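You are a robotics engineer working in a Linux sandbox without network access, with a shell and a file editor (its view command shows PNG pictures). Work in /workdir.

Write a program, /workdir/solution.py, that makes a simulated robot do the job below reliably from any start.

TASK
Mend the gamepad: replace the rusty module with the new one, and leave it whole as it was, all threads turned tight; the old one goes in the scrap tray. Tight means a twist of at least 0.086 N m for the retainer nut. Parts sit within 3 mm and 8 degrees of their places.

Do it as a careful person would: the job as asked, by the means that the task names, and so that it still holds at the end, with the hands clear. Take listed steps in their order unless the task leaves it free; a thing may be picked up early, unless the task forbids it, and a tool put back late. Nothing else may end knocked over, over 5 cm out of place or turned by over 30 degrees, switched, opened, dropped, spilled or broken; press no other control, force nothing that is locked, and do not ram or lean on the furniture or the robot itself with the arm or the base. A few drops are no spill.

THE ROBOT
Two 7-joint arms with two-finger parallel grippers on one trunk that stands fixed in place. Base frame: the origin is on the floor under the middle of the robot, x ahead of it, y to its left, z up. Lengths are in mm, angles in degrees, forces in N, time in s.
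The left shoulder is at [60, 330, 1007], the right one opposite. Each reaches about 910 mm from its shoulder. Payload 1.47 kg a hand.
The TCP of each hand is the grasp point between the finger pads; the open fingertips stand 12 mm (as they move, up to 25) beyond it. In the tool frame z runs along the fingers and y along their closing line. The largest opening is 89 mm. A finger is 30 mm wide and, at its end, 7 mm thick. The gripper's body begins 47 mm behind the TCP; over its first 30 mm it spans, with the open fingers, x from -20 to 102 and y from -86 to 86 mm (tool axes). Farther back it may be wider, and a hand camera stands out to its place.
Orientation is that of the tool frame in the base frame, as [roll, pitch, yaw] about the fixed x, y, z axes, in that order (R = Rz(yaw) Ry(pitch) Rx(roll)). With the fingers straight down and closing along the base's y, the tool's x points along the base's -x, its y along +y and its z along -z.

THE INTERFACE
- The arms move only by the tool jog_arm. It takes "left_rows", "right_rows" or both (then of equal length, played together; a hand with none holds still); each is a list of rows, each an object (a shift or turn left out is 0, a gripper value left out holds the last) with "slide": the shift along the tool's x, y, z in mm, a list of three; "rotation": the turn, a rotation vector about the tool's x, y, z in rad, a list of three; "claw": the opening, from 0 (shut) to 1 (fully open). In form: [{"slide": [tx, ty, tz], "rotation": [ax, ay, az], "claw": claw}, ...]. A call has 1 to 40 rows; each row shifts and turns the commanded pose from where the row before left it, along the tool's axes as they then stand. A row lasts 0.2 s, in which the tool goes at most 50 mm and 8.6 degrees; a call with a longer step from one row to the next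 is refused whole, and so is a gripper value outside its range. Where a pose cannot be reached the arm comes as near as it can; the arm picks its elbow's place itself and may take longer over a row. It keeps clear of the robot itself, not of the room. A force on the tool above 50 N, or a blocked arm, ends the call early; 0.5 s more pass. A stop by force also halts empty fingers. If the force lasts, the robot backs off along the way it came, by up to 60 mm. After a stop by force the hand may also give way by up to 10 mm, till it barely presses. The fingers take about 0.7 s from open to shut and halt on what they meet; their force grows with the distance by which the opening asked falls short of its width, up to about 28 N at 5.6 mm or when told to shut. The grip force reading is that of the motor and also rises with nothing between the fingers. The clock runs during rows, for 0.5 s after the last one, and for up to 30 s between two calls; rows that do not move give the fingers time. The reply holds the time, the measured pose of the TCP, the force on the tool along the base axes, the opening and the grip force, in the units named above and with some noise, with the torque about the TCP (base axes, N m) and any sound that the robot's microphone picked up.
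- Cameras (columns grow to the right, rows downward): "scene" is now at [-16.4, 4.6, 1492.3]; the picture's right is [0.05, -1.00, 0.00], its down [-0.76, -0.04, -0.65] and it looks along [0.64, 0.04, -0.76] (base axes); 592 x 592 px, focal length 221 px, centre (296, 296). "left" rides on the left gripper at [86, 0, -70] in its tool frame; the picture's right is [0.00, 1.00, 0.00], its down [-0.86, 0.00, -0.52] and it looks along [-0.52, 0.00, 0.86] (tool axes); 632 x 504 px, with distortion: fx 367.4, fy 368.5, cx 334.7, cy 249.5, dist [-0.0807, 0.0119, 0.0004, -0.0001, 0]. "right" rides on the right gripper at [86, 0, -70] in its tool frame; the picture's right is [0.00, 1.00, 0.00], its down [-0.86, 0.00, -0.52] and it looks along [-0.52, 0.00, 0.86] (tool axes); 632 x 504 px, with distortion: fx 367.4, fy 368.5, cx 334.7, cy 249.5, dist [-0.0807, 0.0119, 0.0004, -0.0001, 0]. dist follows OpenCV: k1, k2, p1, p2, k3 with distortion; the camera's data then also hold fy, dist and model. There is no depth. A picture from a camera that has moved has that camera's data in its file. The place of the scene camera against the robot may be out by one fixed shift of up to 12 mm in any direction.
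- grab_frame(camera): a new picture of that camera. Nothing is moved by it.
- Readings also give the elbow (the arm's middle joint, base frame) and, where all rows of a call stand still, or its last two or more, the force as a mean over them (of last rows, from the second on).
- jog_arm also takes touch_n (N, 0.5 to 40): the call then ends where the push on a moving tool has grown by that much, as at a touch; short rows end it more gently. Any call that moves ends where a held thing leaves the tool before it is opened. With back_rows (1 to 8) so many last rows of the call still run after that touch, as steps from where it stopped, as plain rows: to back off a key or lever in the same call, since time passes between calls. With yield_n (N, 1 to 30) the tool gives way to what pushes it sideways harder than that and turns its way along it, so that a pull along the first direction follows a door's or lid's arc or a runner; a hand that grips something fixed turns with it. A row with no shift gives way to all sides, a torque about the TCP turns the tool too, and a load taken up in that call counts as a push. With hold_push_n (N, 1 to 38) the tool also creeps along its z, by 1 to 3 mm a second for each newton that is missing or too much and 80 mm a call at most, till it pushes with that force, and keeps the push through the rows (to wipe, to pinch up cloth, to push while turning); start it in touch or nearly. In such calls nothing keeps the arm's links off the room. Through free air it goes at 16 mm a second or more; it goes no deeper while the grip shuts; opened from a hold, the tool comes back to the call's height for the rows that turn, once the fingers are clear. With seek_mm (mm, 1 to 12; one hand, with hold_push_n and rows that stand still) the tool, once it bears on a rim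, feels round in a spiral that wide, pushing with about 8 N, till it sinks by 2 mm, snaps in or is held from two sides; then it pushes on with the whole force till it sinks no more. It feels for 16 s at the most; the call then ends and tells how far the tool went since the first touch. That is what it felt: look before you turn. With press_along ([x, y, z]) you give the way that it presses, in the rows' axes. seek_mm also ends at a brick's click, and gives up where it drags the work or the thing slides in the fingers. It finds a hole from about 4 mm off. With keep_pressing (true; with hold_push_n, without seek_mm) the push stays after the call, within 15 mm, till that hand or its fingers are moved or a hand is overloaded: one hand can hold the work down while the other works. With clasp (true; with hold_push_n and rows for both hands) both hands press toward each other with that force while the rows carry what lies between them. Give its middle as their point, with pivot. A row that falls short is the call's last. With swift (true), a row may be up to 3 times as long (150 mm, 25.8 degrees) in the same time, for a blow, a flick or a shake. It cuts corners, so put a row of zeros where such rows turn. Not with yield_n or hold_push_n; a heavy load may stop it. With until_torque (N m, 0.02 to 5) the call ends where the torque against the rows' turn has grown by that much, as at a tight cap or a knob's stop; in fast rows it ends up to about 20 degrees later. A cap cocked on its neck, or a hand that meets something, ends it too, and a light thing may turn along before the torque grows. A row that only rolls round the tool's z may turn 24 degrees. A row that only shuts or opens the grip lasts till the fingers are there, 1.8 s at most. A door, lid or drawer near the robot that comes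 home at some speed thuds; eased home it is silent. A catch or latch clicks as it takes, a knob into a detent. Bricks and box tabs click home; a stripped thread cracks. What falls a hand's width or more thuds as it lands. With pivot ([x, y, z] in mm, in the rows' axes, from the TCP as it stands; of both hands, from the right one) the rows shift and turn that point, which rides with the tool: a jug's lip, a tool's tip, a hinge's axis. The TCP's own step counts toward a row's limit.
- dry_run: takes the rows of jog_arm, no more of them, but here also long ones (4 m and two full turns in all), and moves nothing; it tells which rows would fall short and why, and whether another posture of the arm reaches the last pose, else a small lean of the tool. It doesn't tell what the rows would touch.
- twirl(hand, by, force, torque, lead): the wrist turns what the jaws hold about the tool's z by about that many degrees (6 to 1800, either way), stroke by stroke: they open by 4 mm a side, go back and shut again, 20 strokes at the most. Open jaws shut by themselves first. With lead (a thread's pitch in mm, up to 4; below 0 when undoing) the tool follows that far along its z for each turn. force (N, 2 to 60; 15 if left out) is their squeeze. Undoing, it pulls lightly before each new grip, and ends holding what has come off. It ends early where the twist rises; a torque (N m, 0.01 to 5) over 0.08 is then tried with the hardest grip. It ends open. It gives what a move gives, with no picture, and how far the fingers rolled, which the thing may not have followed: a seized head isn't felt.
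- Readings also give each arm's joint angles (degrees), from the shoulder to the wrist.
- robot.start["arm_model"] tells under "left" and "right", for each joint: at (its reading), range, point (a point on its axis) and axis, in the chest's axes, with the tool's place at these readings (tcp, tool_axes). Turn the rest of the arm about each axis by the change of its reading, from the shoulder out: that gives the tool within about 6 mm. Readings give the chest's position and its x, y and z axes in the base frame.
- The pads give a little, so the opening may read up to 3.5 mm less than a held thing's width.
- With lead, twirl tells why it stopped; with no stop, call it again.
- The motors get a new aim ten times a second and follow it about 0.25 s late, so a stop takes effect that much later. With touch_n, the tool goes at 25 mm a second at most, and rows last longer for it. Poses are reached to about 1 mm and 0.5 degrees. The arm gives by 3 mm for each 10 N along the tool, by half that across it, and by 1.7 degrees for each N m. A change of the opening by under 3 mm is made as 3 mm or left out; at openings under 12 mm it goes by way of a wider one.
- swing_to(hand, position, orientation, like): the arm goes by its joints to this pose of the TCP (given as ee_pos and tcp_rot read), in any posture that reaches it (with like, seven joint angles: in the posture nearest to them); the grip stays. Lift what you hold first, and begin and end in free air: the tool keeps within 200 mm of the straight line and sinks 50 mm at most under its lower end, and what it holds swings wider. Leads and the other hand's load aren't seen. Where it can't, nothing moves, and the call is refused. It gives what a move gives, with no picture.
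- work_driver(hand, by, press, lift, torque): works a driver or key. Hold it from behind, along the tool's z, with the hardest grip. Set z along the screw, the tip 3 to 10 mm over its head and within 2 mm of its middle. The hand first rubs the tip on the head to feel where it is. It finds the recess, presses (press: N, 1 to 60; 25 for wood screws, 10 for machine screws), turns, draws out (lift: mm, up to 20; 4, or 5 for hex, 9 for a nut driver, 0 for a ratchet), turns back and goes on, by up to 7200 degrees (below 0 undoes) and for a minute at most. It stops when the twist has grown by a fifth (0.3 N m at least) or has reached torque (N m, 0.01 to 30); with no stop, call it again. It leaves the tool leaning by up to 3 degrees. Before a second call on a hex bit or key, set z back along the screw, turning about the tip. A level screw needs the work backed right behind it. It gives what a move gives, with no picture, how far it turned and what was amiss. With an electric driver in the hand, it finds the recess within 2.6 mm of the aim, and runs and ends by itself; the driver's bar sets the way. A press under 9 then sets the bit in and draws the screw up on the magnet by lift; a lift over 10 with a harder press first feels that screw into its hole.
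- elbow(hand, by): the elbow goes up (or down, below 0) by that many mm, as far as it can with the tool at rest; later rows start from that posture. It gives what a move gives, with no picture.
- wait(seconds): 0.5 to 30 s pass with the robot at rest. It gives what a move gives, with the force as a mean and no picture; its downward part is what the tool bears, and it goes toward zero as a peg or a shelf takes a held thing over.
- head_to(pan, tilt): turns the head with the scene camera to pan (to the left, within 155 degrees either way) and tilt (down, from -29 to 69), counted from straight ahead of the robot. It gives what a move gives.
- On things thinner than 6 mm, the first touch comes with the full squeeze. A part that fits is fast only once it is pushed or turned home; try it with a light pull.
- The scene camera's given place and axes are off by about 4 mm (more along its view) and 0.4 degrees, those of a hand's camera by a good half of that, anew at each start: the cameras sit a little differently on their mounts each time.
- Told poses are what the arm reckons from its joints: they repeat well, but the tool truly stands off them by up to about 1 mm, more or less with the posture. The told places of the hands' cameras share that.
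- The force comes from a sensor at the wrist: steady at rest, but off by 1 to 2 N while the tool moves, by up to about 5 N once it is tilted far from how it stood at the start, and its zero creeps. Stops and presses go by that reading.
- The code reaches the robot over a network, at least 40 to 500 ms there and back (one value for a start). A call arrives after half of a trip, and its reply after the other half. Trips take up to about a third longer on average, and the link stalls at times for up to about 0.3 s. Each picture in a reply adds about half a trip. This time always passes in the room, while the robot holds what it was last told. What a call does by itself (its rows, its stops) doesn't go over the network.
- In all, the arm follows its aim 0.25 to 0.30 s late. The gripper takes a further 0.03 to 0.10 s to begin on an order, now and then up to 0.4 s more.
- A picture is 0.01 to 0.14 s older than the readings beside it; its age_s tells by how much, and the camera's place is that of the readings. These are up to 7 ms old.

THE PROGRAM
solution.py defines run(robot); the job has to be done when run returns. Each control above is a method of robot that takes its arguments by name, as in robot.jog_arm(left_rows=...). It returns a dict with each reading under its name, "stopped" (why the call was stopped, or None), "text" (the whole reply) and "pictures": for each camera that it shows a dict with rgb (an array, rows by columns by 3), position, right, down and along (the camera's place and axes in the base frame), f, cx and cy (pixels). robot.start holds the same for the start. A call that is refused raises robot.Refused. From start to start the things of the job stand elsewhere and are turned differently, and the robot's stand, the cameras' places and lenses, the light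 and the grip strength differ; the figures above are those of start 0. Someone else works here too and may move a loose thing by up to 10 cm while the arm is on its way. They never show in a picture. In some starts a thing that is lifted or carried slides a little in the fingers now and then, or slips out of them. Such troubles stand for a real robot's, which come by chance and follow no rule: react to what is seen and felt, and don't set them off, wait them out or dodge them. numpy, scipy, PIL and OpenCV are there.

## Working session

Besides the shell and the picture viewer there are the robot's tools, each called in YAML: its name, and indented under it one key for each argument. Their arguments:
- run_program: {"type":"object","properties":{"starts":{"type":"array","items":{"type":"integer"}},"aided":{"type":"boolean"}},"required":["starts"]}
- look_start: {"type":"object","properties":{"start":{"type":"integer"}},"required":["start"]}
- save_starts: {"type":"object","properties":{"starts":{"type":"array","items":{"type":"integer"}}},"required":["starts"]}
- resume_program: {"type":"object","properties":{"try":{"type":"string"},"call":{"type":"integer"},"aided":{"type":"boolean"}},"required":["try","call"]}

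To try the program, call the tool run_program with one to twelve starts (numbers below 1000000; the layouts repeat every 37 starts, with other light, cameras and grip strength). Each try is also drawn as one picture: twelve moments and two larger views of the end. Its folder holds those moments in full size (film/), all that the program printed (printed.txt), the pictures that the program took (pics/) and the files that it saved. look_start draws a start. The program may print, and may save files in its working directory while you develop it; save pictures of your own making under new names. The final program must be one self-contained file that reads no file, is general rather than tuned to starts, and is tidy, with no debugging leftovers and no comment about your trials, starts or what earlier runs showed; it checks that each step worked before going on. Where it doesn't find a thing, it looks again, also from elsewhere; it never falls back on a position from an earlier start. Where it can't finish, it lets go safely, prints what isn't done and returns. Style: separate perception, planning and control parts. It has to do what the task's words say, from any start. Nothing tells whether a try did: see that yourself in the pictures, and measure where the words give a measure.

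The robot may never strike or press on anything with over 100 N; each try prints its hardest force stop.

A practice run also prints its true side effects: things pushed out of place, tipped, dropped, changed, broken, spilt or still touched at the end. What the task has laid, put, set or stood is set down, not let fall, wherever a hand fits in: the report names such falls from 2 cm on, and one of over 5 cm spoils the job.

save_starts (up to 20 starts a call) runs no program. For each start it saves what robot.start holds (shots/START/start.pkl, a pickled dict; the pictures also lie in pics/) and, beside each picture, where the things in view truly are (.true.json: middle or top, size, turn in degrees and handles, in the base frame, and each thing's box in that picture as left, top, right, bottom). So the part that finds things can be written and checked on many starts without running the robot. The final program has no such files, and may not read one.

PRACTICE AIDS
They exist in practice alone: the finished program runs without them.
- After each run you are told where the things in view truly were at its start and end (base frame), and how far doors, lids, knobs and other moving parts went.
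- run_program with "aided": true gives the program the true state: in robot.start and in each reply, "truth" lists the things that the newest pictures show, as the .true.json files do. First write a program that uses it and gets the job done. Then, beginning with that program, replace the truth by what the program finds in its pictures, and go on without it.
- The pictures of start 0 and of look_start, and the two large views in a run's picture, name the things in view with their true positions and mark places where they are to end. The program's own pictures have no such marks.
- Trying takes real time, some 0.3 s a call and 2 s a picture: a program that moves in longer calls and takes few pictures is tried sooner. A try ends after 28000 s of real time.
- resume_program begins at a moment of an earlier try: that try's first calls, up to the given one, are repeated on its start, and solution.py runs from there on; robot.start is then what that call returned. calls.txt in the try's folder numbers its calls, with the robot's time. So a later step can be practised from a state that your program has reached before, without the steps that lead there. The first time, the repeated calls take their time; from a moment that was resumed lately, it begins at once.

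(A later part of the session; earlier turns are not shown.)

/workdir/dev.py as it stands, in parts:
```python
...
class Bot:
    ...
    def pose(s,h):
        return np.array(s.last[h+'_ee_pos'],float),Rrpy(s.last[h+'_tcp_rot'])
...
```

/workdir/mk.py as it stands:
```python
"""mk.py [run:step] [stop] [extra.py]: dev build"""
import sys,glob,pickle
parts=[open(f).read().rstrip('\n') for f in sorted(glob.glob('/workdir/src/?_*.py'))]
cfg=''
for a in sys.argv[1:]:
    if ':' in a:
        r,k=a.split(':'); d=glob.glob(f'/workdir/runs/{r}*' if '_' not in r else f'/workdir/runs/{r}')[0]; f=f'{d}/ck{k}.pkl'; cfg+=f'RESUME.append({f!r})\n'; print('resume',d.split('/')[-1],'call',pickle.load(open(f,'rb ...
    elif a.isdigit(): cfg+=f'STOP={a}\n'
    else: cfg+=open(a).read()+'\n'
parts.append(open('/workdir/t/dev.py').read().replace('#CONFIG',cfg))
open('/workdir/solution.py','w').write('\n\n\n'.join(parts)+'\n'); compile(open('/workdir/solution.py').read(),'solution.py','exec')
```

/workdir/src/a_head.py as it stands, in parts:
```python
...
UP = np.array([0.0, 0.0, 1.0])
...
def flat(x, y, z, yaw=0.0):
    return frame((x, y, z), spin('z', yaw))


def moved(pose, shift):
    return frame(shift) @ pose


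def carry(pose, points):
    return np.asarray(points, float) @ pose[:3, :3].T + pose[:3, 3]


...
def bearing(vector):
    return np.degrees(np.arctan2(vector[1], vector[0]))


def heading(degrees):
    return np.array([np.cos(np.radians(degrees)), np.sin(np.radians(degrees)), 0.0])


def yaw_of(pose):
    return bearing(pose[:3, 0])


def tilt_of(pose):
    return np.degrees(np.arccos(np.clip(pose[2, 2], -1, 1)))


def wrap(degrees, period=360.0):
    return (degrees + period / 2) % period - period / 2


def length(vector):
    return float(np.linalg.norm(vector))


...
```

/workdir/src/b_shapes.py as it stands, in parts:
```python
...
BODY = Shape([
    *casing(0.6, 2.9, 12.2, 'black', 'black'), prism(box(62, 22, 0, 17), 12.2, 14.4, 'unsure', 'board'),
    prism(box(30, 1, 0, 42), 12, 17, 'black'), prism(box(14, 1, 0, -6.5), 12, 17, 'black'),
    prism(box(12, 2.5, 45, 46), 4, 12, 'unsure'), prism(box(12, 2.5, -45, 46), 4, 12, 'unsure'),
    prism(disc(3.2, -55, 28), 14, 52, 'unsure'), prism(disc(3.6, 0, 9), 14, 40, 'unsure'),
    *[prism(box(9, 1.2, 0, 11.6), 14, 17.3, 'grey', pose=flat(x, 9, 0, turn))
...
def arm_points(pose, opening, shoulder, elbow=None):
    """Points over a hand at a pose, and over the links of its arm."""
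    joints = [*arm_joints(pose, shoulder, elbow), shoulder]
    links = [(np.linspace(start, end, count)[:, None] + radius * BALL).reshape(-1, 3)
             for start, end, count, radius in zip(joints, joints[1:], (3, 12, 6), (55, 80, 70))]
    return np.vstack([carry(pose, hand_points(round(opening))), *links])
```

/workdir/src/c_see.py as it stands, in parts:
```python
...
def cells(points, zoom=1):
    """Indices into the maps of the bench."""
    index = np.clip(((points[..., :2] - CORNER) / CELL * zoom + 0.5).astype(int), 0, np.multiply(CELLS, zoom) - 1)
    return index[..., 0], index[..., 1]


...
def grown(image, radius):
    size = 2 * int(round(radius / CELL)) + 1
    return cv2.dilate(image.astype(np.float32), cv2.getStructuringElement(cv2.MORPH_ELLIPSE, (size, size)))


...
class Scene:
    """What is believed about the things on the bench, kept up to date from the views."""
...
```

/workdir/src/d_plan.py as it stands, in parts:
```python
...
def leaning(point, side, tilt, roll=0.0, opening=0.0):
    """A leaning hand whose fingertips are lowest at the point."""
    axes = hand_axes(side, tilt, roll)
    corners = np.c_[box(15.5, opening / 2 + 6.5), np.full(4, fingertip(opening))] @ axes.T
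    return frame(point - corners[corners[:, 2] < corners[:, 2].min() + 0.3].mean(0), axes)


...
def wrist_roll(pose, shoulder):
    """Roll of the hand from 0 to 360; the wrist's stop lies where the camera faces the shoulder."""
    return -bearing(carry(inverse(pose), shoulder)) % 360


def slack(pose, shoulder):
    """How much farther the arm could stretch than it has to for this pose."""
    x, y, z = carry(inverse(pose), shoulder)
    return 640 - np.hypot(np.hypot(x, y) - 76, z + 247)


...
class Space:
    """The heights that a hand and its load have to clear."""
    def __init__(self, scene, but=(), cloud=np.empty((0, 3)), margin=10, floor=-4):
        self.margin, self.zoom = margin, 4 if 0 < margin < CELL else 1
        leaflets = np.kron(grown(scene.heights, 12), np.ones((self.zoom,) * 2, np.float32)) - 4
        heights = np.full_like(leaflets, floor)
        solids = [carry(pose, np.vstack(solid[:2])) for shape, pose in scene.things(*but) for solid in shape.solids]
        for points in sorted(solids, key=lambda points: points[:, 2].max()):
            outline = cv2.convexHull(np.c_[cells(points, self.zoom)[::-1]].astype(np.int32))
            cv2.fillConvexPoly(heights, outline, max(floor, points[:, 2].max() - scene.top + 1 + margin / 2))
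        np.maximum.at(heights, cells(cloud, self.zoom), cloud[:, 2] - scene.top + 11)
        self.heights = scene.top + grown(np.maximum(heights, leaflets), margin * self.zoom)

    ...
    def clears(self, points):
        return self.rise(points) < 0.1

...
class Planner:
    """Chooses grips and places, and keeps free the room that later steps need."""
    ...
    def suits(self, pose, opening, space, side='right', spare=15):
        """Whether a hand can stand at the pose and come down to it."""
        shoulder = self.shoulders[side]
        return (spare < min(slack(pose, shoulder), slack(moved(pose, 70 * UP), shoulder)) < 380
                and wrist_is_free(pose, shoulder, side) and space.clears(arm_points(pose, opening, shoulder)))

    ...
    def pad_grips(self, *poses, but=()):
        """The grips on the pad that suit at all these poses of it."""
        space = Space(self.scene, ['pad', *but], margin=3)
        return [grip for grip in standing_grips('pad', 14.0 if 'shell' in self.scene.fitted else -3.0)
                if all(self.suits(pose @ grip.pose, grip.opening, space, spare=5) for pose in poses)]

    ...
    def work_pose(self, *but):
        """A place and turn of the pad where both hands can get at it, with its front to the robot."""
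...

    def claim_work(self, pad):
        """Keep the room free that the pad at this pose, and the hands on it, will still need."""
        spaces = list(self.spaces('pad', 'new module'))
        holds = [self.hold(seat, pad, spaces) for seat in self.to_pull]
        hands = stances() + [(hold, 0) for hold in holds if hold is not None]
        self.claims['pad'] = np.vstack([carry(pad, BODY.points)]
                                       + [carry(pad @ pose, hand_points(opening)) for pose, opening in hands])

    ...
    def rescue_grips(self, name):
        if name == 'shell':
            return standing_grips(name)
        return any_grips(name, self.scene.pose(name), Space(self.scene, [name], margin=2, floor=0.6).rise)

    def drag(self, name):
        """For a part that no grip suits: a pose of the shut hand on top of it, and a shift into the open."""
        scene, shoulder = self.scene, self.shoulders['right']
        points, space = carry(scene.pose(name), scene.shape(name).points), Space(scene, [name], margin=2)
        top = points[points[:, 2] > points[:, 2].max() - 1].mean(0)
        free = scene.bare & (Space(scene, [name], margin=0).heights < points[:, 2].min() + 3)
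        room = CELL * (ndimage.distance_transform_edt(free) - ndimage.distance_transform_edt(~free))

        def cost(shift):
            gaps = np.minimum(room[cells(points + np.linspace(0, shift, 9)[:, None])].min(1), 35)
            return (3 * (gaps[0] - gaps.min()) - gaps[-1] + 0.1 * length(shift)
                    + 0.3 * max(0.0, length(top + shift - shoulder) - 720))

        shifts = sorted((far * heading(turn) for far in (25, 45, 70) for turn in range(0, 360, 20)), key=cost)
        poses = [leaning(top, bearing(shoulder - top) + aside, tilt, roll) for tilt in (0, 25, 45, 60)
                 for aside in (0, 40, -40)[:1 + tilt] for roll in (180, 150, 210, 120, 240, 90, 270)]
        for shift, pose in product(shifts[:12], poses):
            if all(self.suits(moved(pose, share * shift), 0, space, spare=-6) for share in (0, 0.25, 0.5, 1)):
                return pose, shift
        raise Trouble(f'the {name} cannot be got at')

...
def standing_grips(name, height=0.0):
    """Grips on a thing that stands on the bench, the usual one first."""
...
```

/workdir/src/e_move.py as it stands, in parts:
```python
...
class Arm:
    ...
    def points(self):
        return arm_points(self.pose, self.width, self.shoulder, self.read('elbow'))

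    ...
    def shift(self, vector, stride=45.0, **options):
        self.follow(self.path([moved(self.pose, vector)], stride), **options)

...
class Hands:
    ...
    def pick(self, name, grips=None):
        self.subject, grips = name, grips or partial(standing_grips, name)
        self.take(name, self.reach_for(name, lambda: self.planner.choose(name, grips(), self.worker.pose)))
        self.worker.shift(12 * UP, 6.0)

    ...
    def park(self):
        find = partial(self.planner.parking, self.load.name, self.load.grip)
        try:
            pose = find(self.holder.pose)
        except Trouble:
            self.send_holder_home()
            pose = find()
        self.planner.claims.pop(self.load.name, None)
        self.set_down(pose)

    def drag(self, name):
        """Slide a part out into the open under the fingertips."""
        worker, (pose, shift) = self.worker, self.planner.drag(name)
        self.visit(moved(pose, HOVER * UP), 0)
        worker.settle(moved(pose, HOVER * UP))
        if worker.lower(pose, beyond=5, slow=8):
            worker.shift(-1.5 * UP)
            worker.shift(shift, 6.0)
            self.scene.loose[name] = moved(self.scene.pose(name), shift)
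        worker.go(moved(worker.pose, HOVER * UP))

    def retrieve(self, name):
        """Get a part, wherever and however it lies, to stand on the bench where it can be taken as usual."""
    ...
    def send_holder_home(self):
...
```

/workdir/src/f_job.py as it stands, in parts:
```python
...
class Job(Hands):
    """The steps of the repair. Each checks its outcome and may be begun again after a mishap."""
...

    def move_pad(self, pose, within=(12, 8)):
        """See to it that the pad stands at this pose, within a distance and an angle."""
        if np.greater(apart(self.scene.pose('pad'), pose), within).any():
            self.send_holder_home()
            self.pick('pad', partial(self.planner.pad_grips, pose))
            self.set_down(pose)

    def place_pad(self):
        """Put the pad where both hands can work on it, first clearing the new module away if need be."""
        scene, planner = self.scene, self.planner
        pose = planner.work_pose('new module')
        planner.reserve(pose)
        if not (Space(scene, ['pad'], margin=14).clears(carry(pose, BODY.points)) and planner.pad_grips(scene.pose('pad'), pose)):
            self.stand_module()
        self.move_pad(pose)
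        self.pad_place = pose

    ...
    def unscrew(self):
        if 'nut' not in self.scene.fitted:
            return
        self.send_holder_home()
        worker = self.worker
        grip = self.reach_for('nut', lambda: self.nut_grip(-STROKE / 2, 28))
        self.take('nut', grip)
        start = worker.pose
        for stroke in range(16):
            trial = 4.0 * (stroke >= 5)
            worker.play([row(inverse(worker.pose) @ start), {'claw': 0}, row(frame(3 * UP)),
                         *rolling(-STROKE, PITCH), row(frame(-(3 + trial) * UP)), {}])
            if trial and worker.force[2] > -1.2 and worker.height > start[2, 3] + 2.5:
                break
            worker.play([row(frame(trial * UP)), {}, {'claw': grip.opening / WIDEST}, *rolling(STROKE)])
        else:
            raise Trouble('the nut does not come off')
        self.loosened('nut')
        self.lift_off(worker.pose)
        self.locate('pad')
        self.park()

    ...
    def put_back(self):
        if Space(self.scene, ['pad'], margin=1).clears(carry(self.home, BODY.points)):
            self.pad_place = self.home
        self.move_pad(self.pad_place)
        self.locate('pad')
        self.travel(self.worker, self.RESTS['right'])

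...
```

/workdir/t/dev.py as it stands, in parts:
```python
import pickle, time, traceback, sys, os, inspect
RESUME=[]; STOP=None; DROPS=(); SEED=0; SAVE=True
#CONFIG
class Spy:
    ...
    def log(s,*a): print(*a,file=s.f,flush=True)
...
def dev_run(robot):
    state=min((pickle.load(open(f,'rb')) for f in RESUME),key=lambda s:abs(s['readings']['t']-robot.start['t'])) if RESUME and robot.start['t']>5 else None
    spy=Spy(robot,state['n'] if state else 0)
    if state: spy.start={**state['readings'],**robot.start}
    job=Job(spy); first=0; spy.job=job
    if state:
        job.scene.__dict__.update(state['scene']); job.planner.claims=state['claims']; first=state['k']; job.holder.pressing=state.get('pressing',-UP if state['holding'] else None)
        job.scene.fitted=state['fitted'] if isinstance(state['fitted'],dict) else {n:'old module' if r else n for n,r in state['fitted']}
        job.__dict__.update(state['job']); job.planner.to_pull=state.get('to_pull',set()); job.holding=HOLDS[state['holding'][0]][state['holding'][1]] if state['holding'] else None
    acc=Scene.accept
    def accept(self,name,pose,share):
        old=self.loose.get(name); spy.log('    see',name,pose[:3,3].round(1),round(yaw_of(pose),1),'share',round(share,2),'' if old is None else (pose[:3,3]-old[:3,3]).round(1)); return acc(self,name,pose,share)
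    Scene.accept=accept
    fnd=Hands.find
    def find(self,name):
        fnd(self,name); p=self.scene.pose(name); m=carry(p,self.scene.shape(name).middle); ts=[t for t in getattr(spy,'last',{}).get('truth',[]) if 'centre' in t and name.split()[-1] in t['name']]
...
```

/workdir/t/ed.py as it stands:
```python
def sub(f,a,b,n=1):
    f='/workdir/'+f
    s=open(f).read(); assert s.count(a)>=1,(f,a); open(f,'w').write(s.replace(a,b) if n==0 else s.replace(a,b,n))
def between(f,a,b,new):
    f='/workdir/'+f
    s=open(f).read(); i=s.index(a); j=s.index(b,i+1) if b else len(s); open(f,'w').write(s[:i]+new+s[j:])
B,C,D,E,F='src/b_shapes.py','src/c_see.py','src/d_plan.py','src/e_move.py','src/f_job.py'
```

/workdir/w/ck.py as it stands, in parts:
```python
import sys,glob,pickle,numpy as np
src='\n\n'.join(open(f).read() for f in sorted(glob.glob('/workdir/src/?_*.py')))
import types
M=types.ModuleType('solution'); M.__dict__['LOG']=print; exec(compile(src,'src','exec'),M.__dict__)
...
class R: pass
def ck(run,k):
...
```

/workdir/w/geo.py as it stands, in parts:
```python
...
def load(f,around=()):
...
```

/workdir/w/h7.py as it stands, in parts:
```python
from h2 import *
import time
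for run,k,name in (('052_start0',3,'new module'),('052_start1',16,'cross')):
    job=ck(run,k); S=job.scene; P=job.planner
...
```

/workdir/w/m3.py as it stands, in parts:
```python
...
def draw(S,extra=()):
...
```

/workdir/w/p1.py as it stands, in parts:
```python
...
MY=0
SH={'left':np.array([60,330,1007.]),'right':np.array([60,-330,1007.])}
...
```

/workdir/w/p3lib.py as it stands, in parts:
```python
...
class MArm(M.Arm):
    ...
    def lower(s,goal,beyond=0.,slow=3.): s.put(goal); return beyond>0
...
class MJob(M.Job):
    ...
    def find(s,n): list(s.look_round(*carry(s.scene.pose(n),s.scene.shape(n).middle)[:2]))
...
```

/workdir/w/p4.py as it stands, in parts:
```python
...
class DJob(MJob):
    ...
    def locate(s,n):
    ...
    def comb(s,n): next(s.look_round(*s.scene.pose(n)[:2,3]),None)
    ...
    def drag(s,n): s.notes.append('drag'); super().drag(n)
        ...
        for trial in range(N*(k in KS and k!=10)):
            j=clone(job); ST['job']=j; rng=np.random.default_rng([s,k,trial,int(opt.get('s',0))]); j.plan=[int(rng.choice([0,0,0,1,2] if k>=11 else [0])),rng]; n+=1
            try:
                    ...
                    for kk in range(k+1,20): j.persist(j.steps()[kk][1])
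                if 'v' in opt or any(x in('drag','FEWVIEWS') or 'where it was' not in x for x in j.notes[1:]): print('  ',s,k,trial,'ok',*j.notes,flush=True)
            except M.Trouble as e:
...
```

```bash
cd /workdir && cp -r src src_bak_055 && PYTHONPATH=t python3 - <<'EOF'
from ed import *
sub(D,"np.kron(grown(scene.heights, 12), np.ones","np.kron(grown(scene.heights, 12 * (margin > 2)), np.ones")
sub(D,"top = points[points[:, 2] > points[:, 2].max() - 1].mean(0)","upper = points[points[:, 2] > points[:, 2].max() - 0.3 * np.ptp(points[:, 2])]\n        top = np.r_[upper.mean(0)[:2], upper[:, 2].max()]")
EOF
cd w; python3 h6.py 053_start0 3 'new module' 2>&1 | tail -30; sed -i "s/052_start0/053_start0/" h7.py; python3 h7.py
```

```text
{'pad': (array([621., -76., 740.]), 0, -94), 'tray': (array([504.,  95., 740.]), 0, 58), 'new module': (array([860., -85., 750.]), 90, -171)}
35 -171 rest 90 cost 155 slack 29 34 roll 193 rise -5.0 [ 836.  -103.7  740.8]
55 -171 rest 0 cost -8 slack 57 71 roll 205 rise -4.9 [ 843.8 -102.5  740.7]
62 -171 rest 0 cost -3 slack 57 74 roll 216 rise -10.4 [ 847.7 -101.9  746.2]
20 -171 rest 90 cost 168 slack -14 -15 roll 10 rise -5.1 [823.7 -75.2 740.9]
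35 -171 rest 0 cost -10 slack 29 34 roll 13 rise -5.0 [831.4 -74.  740.8]
chosen -8.397899689263468
False
True True True [  59.9 -330.  1007. ] {'right': array([  59.9, -330. , 1007. ]), 'left': array([  59.9,  330. , 1007. ])} True
[847.6 -89.7 789.3] 45 210 [-65.8 -23.9   0. ] 0.1
then 20 90 149
[ 653.1 -130.4  778.8] 25 180 [34.5 28.9  0. ] 0.1
then 35 90 157
```

```bash
cd /workdir && PYTHONPATH=t python3 - <<'EOF'
from ed import *
sub(F,"""            self.send_holder_home()
            self.pick('pad', partial""","""            self.send_holder_home()
            if not self.planner.pad_grips(self.scene.pose('pad'), pose):
                self.drag('pad')
                self.comb('pad')
            self.pick('pad', partial""")
EOF
cd w; sed -i "s/if 'v' in opt or any(x in('drag','FEWVIEWS') or 'where it was' not in x for x in j.notes\[1:\])/if 'v' in opt or any(x in('drag','FEWVIEWS') for x in j.notes[1:]) or len(j.notes)>2 or time.time()-t0>20/; s/j=clone(job); ST/t0=time.time(); j=clone(job); ST/; s/'ok',\*j.notes/'ok',f'{time.time()-t0:.0f}s',*j.notes/" p4.py
(timeout 500 python3 p4.py 2 7 8 9 10 11 12 13 14 15 n=2 > /tmp/a.txt 2>&1 &) ; timeout 500 python3 p4.py 22 24 28 29 30 31 32 33 34 35 36 n=2 > /tmp/b.txt 2>&1; cut -c1-200 /tmp/a.txt /tmp/b.txt
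```

```text
   2 11 0 ok 1s pad->[ 651. -188.] -89 gap 8 reach 608 the pad has been moved. drag
   2 11 1 ok 1s pad->[ 640. -184.] -111 gap 16 reach 598 the pad has been moved. drag
2 trials 34 failed 0 21s
7 trials 34 failed 0 128s
8 trials 34 failed 0 19s
9 trials 34 failed 0 18s
10 trials 34 failed 0 20s
   11 3 0 ok 2s new module->[ 914. -307.] 40 gap 93 reach 854 drag
   11 3 1 ok 2s new module->[ 940. -258.] 65 gap 43 reach 883 drag
   11 11 0 ok 1s pad->[580. -13.] -87 gap 8 reach 609 the pad has been moved. drag
11 trials 34 failed 0 21s
   12 2 1 FAIL pad->[690. -15.] -60 gap 14 reach 705 no grip suits the pad. there is no room to work on the pad.
12 trials 34 failed 1 243s
13 trials 34 failed 0 20s
   22 19 0 ok 0s pad->[741. -95.] -95 gap 17 reach 720 no grip suits the pad. drag
22 trials 34 failed 0 18s
   24 11 1 ok 6s pad->[515.  82.] -60 gap 8 reach 614 the pad has been moved. drag
24 trials 34 failed 0 77s
28 trials 34 failed 0 16s
29 trials 34 failed 0 19s
   30 19 1 FAIL pad->[ 582. -115.] -134 gap 34 reach 564 no grip suits the pad. drag
30 trials 34 failed 1 21s
   31 11 1 ok 1s pad->[ 667. -170.] -100 gap 12 reach 627 the pad has been moved. drag
31 trials 34 failed 0 21s
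   32 2 0 FAIL pad->[671.  82.] -53 gap 17 reach 737 no grip suits the pad. there is no room to work on the pad.
   32 11 0 ok 6s pad->[671.   5.] -98 gap 16 reach 696 the pad has been moved. drag
   32 15 0 ok 1s shell->[784. -83.] -103 gap 31 reach 765 no grip suits the shell. drag
32 trials 34 failed 1 279s
   33 11 0 ok 1s pad->[671. -75.] -96 gap 12 reach 662 the pad has been moved. drag
   33 15 0 FAIL shell->[ 822. -200.] -96 gap 20 reach 773 not where it was. drag the shell does not stand up.
   33 15 1 FAIL shell->[ 789. -132.] -87 gap 14 reach 756 no grip suits the shell. drag the shell does not stand up.
33 trials 34 failed 2 32s
```

```bash
cd /workdir/w && cat > h8.py <<'EOF'
from p1 import *
from ck import *
np.set_printoptions(precision=0,suppress=True)
d,claims,tp,pp=pickle.load(open(sys.argv[1],'rb')); name=sys.argv[2]
S=Scene(); S.__dict__.update(d); P=Planner(S,SH); P.claims=claims; P.to_pull=tp
print({k:(v[:2,3].round(),round(yaw_of(v))) for k,v in S.loose.items()})
pose=S.pose(name); sh=SH['right']; sp=Space(S,[name],margin=2)
for g in P.rescue_grips(name):
    p=pose@g.pose; pts=arm_points(p,g.opening,sh); r=sp.heights[cells(pts)]-pts[:,2]
    print(round(180-tilt_of(p)),round(bearing(-p[:3,2])),'slack',round(slack(p,sh)),round(slack(moved(p,70*UP),sh)),'roll',round(wrist_roll(p,sh)),'rise',round(r.max(),1),pts[r.argmax()])
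print(P.drag(name)[1])
cv2.imwrite('o.png',draw(S))
EOF
python3 h8.py /tmp/f_33_15_0.pkl shell;  python3 h8.py /tmp/f_33_15_1.pkl shell
```

```text
{'pad': (array([ 636., -116.]), -111), 'tray': (array([530.,  36.]), 115), 'left cap': (array([ 644., -236.]), -71), 'right cap': (array([ 700., -268.]), -111), 'cross': (array([ 740., -284.]), -151), 'shell': (array([ 810., -277.]), -96), 'old module': (array([530.,  36.]), 25)}
27 -96 slack -43 -45 roll 91 rise -12.5 [ 863. -290.  749.]
27 84 slack -83 -85 roll 287 rise -12.5 [ 793. -268.  749.]
0 -180 slack -54 -58 roll 100 rise -13.5 [ 862. -298.  749.]
0 -180 slack -54 -58 roll 280 rise -13.5 [ 794. -260.  749.]
[  4. -25.   0.]
{'pad': (array([ 636., -116.]), -111), 'tray': (array([530.,  36.]), 115), 'left cap': (array([ 644., -236.]), -71), 'right cap': (array([ 700., -268.]), -111), 'cross': (array([ 740., -284.]), -151), 'shell': (array([ 804., -173.]), -87), 'old module': (array([530.,  36.]), 25)}
27 -87 slack -53 -55 roll 90 rise -12.5 [ 780. -182.  749.]
27 93 slack -89 -91 roll 286 rise -12.5 [ 864. -163.  749.]
0 -180 slack -62 -67 roll 99 rise -13.5 [ 859. -186.  749.]
0 -180 slack -62 -67 roll 279 rise -13.5 [ 785. -158.  749.]
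[-19.  16.   0.]
```

View /workdir/w/o.png

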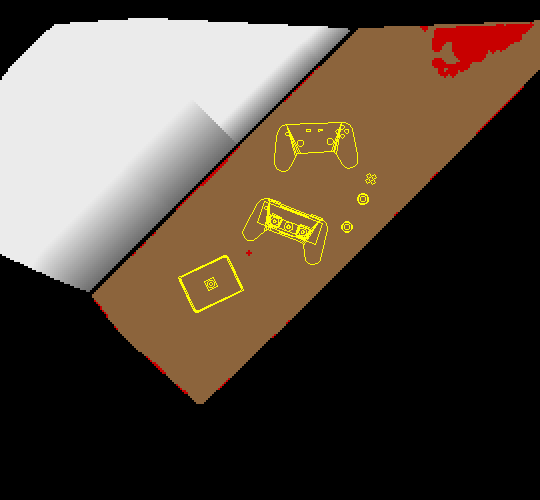

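```bash
cd /workdir && PYTHONPATH=t python3 - <<'EOF'
from ed import *
between(D,"            return (3 * (gaps[0] - gaps.min())","        poses = [leaning(top","""            return (10 * max(0.0, min(gaps[0], 12) - gaps.min()) - gaps[-1] + 0.1 * length(shift)
                    + 1.5 * max(0.0, length((top + shift - shoulder)[:2]) - 690))

        shifts = sorted((far * heading(turn) for far in (25, 45, 70, 100) for turn in range(0, 360, 20)), key=cost)
""")
sub(F,"""            if not self.planner.pad_grips(self.scene.pose('pad'), pose):
                self.drag('pad')
                self.comb('pad')
""","""            self.free_pad()
""")
sub(F,"""    def move_pad(self""","""    def free_pad(self):
        if not self.planner.pad_grips(self.scene.pose('pad')):
            self.drag('pad')
            self.comb('pad')

    def move_pad(self""")
sub(F,"""        pose = planner.work_pose('new module')
""","""        if not planner.pad_grips(scene.pose('pad'), but=['new module']):
            self.free_pad()
        pose = planner.work_pose('new module')
""")
between(F,"        if Space(self.scene, ['pad'], margin=1).clears(carry(self.home","        self.locate('pad')","""        self.move_pad(self.planner.pad_return(self.home))
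""")
sub(D,"""    def claim_work(self""","""    def pad_return(self, home):
        \"\"\"The pad's first place or, if something has been put there, the nearest one that is free.\"\"\"
        if Space(self.scene, ['pad'], margin=1).clears(carry(home, BODY.points)) and self.pad_grips(home):
            return home
        rests = [(abs(turn), flat(0, 0, 0, yaw_of(home) + turn)) for turn in range(-20, 21, 10)]
        places = self.places('pad', rests, 5, lambda spot: length(spot - home[:2, 3]))
        return next((pose for pose in places if self.pad_grips(pose)), self.scene.pose('pad'))

    def claim_work(self""")
EOF
cd w; (timeout 570 python3 p4.py 12 32 6 20 0 1 3 4 n=2 k=2,15,19 > /tmp/a.txt 2>&1 &) ; timeout 570 python3 p4.py 30 33 22 25 26 27 34 35 36 n=4 k=15,19 > /tmp/b.txt 2>&1; sleep 60; cut -c1-200 /tmp/a.txt /tmp/b.txt
```

```text
   12 2 1 ok 2s pad->[690. -15.] -60 gap 14 reach 705 no grip suits the pad. drag
12 trials 6 failed 0 8s
   32 2 0 ok 8s pad->[671.  82.] -53 gap 17 reach 737 no grip suits the pad. drag
   32 15 0 ok 0s shell->[784. -83.] -103 gap 31 reach 765 no grip suits the shell. drag
32 trials 6 failed 0 26s
6 trials 6 failed 0 43s
20 trials 6 failed 0 11s
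0 trials 6 failed 0 8s
1 trials 6 failed 0 16s
3 trials 6 failed 0 8s
   4 15 0 ok 0s shell->[ 811. -204.] -110 gap 37 reach 761 no grip suits the shell. drag
   4 15 1 ok 0s shell->[ 870. -251.] -131 gap 40 reach 814 not where it was. drag
4 trials 6 failed 0 50s
30 trials 8 failed 0 7s
   33 15 0 ok 1s shell->[ 822. -200.] -96 gap 20 reach 773 not where it was. drag
   33 15 1 ok 1s shell->[ 789. -132.] -87 gap 14 reach 756 no grip suits the shell. drag
   33 15 2 FAIL shell->[ 811. -198.] -83 gap 23 reach 762 no grip suits the shell. drag the shell does not stand up.
33 trials 8 failed 1 14s
22 trials 8 failed 0 5s
   25 15 0 ok 1s shell->[ 785. -328.] -87 gap 33 reach 725 not where it was. drag
25 trials 8 failed 0 6s
   26 15 1 ok 1s shell->[800. -53.] -89 gap 32 reach 791 no grip suits the shell. drag
26 trials 8 failed 0 26s
   27 15 1 ok 0s shell->[755.  30.] -104 gap 36 reach 782 no grip suits the shell. drag
   27 15 2 ok 1s shell->[758. -12.] -70 gap 68 reach 767 no grip suits the shell. drag
27 trials 8 failed 0 7s
34 trials 8 failed 0 20s
   35 15 0 ok 0s shell->[ 838. -122.] -136 gap 14 reach 805 not where it was. drag
   35 15 1 ok 1s shell->[761. -52.] -91 gap 26 reach 754 no grip suits the shell. drag
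35 trials 8 failed 0 14s
   36 15 3 FAIL shell->[ 847. -334.] -87 gap 14 reach 787 not where it was. drag the shell does not stand up.
36 trials 8 failed 1 14s
```

```bash
cd /workdir && PYTHONPATH=t python3 - <<'EOF'
from ed import *
sub(D,"""            return (10 * max(0.0, min(gaps[0], 12) - gaps.min()) - gaps[-1] + 0.1 * length(shift)
""","""            freed = any(self.suits(moved(scene.pose(name), shift) @ grip.pose, grip.opening, space, spare=5)
                        for grip in standing_grips(name))
            return (10 * max(0.0, min(gaps[0], 12) - gaps.min()) - gaps[-1] + 0.1 * length(shift) - 60 * freed
""")
EOF
cd w; timeout 570 python3 p4.py 33 36 n=4 k=15;  python3 h8.py /tmp/f_33_15_2.pkl shell;  python3 h8.py /tmp/f_36_15_3.pkl shell
```

```text
   33 15 0 ok 1s shell->[ 822. -200.] -96 gap 20 reach 773 not where it was. drag
   33 15 1 ok 1s shell->[ 789. -132.] -87 gap 14 reach 756 no grip suits the shell. drag
   33 15 2 FAIL shell->[ 811. -198.] -83 gap 23 reach 762 no grip suits the shell. drag the shell does not stand up.
33 trials 4 failed 1 15s
   36 15 3 FAIL shell->[ 847. -334.] -87 gap 14 reach 787 not where it was. drag the shell does not stand up.
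36 trials 4 failed 1 14s
{'pad': (array([ 636., -116.]), -111), 'tray': (array([530.,  36.]), 115), 'left cap': (array([ 644., -236.]), -71), 'right cap': (array([ 700., -268.]), -111), 'cross': (array([ 740., -284.]), -151), 'shell': (array([ 774., -267.]), -83), 'old module': (array([530.,  36.]), 25)}
27 -83 slack -32 -35 roll 80 rise -12.5 [ 828. -267.  749.]
27 97 slack -23 -25 roll 276 rise -12.5 [ 755. -262.  749.]
0 -180 slack -19 -23 roll 88 rise -13.5 [ 829. -275.  749.]
0 -180 slack -19 -23 roll 268 rise -13.5 [ 754. -254.  749.]
[  4. -25.   0.]
{'pad': (array([ 652., -260.]), -110), 'tray': (array([578., -48.]), -63), 'left cap': (array([ 652., -380.]), -70), 'right cap': (array([ 700., -420.]), -110), 'cross': (array([ 732., -452.]), -170), 'shell': (array([ 781., -310.]), -87), 'old module': (array([578., -48.]), -63)}
27 -87 slack -35 -37 roll 81 rise -12.5 [ 835. -315.  749.]
27 93 slack -30 -32 roll 277 rise -12.5 [ 763. -303.  749.]
0 -180 slack -23 -28 roll 89 rise -13.5 [ 836. -323.  749.]
0 -180 slack -23 -28 roll 269 rise -13.5 [ 762. -295.  749.]
[-13. -22.   0.]
```

```bash
cd /workdir && cat > t/x7.py <<'EOF'
_steps=Job.steps
def _t(job,name):
    if name=='pad': job.comb('pad')
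    else: job.find(name)
    b=job.scene.pose(name); job.drag(name); LOG('   planned',(job.scene.pose(name)-b)[:2,3].round())
    if name=='pad': job.comb('pad')
    else: job.find(name)
    a=job.scene.pose(name); LOG('   DRAGGED',name,(a-b)[:3,3].round(),round(wrap(yaw_of(a)-yaw_of(b))),round(tilt_of(a)))
    if name=='pad': job.move_pad(job.pad_place)
    else: job.retrieve(name)
def steps(job):
    s=_steps(job); return s[:15]+[(n,partial(_t,job,n)) for n in('shell','pad','left cap','cross')]+s[15:16]
Job.steps=steps
EOF
python3 mk.py 055_start31:15 t/x7.py
```

```text
resume 055_start31 call 565
```

resume_program:
  try: "055_start31"
  call: 565
  aided: true

```text
start 31: the program ran to its end; ended at 1377 s after 164 calls; force stops 0; side effects: none; picture: runs/056_start31/film.png
truly, at the start (base frame, mm): gamepad body middle [648.0, -168.0, 766.0], turned 8.0 degrees; module middle [841.0, -353.0, 750.0], turned 21.0 degrees; top shell middle [648.0, -168.0, 770.0], turned 8.0 degrees; direction cross middle [590.0, -148.0, 791.0], turned 8.0 degrees; thumb cap middle [617.0, -164.0, 795.0], turned 8.0 degrees; thumb cap middle [676.0, -156.0, 795.0], turned 8.0 degrees; scrap tray top [510.0, -4.0, 744.0], turned -74.0 degrees; scrap tray middle [510.0, -4.0, 751.0], turned -74.0 degrees; leaflet middle [763.0, 91.0, 873.0], turned -45.0 degrees
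truly, at the end (base frame, mm): gamepad body middle [637.0, -175.0, 766.0], turned -105.0 degrees; retainer bar middle [646.0, -177.0, 770.0], turned -105.0 degrees; module middle [653.0, -149.0, 774.0], turned -15.0 degrees; module middle [638.0, -207.0, 774.0], turned -105.0 degrees; top shell middle [637.0, -175.0, 770.0], turned -105.0 degrees; direction cross middle [743.0, -421.0, 745.0], turned -45.0 degrees; thumb cap middle [669.0, -335.0, 748.0], turned -105.0 degrees; rusty module middle [508.0, -5.0, 764.0], turned 16.0 degrees; scrap tray top [510.0, -3.0, 744.0], turned -74.0 degrees; scrap tray middle [510.0, -3.0, 751.0], turned -74.0 degrees; leaflet middle [763.0, 91.0, 873.0], turned -45.0 degrees; leaflet middle [1072.0, -214.0, 873.0], turned 135.0 degrees
done to step 20
```

```bash
cd /workdir && grep -e 'drag>' -e DRAG -e planned -e MISHAP -e FOUND runs/056_start31/log.txt | grep -v visit | sed -E 's/STOP stopped in row.*/TOUCH/' | cut -c1-150
```

```text
    FOUND shell [ 756.7 -244.3  757.4] tilt 0 err [ 0.7 -1.3  1.5] true tilt 0
579 _t>drag>settle>order R t 1092.1 [766.5, -250.2, 849.2] F [-0.2, -0.3, 0.3] Mz -0.01 w 0.0  
580 _t>drag>lower>order R t 1096.5 [766.9, -250.2, 797.8] F [-0.5, -0.7, 1.0] Mz -0.01 w 0.0 TOUCH
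581 _t>drag>shift>order R t 1097.5 [767.0, -250.2, 797.8] F [-0.1, -0.7, 2.3] Mz -0.01 w 0.0  
582 _t>drag>shift>order R t 1099.4 [742.9, -242.1, 797.7] F [0.6, -0.9, 3.4] Mz 0.0 w 0.0  
583 _t>drag>go>order R t 1100.6 [742.9, -242.3, 847.0] F [-0.1, -0.5, 0.3] Mz -0.01 w 0.0  
   planned [-23.   9.]
    FOUND shell [ 733.4 -236.4  757.4] tilt 0 err [ 0.4 -0.4  1.5] true tilt 0
   DRAGGED shell [-23.   8.   0.] 0 0
    FOUND shell [ 733.4 -236.3  757.4] tilt 0 err [ 0.4 -0.3  1.5] true tilt 0
    FOUND shell [ 757.9 -244.4  757.4] tilt 0 err [ 0.9 -0.4  1.5] true tilt 0
628 _t>drag>settle>order R t 1189.0 [652.3, -168.1, 869.3] F [0.0, -0.7, 0.4] Mz -0.01 w 0.0  
629 _t>drag>lower>order R t 1193.1 [653.1, -168.6, 814.5] F [-0.1, -0.5, 0.5] Mz 0.0 w 0.0  
630 _t>drag>go>order R t 1194.3 [653.4, -168.9, 865.6] F [0.0, -0.6, 0.7] Mz -0.01 w 0.0  
   planned [0. 0.]
   DRAGGED pad [ 0. -0.  0.] 0 0
    FOUND left cap [ 676.9 -340.3  748.9] tilt 0 err [-0.1 -1.3  0.9] true tilt 0
645 _t>drag>lower>order R t 1221.3 [677.4, -340.6, 780.8] F [0.4, -0.6, 1.0] Mz -0.01 w 0.0 TOUCH
646 _t>drag>shift>order R t 1222.3 [677.3, -340.6, 779.8] F [-0.9, -0.9, 3.3] Mz -0.01 w 0.0  
647 _t>drag>shift>order R t 1224.2 [652.6, -331.1, 779.0] F [0.0, -1.3, 2.4] Mz -0.02 w 0.0  
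648 _t>drag>go>order R t 1225.5 [653.0, -331.9, 828.7] F [0.2, -0.7, 0.5] Mz -0.01 w 0.0  
   planned [-23.   9.]
    FOUND left cap [ 668.2 -336.1  748.9] tilt 0 err [-0.8 -1.1  0.9] true tilt 0
   DRAGGED left cap [-9.  4.  0.] -1 0
    FOUND left cap [ 668.2 -336.3  748.9] tilt 0 err [-0.8 -1.3  0.9] true tilt 0
    FOUND cross [ 731.8 -404.4  745.7] tilt 0 err [-0.2 -1.4  0.7] true tilt 0
680 _t>drag>lower>order R t 1288.1 [732.0, -404.8, 775.6] F [0.0, -0.7, 1.0] Mz -0.01 w 0.0 TOUCH
681 _t>drag>shift>order R t 1289.1 [732.2, -404.8, 775.6] F [0.5, -0.7, 2.2] Mz -0.01 w 0.0  
682 _t>drag>shift>order R t 1290.9 [744.4, -425.0, 775.8] F [-0.5, 0.5, 3.9] Mz -0.01 w 0.0  
683 _t>drag>go>order R t 1292.1 [744.6, -426.3, 824.4] F [0.3, -0.7, 0.1] Mz -0.01 w 0.0  
   planned [ 12. -22.]
    FOUND cross [ 742.4 -421.9  745.7] tilt 0 err [-0.6 -0.9  0.7] true tilt 0
   DRAGGED cross [ 11. -18.   0.] 0 0
    FOUND cross [ 742.5 -421.9  745.7] tilt 0 err [-0.5 -0.9  0.7] true tilt 0
```

```bash
cd /workdir && PYTHONPATH=t python3 - <<'EOF'
from ed import *
sub(E,"""        if worker.lower(pose, beyond=5, slow=8):
            worker.shift(-1.5 * UP)""","""        if worker.lower(pose, beyond=28, slow=8):
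            worker.shift(-3.5 * UP)""")
sub('t/dev.py',"    job=Job(spy); first=0; spy.job=job\n","""    job=Job(spy); first=0; spy.job=job
    if NDROPS:
        rng=np.random.default_rng([SEED,int(abs(spy.start['right_ee_pos'][0])*10),int(abs(spy.start['left_ee_pos'][1])*10)]); globals()['DROPS']={POOL[i] for i in rng.choice(len(POOL),NDROPS,replace=False)}; spy.log('DROPS',DROPS)
""")
sub('t/dev.py',"SEED=0; SAVE=True","SEED=0; SAVE=True; NDROPS=0\nPOOL=[(11,'old module'),(12,'new module'),(13,'bar'),(14,'nut'),(15,'shell'),(16,'cross'),(17,'right cap'),(18,'left cap'),(19,'pad')]")
EOF
echo "NDROPS=2" > t/x8.py; python3 mk.py t/x8.py; df -h /workdir | tail -1; du -sh runs
```

```text
/dev/vda        252G  5.2G   77G   7% /
3.5G	runs
```

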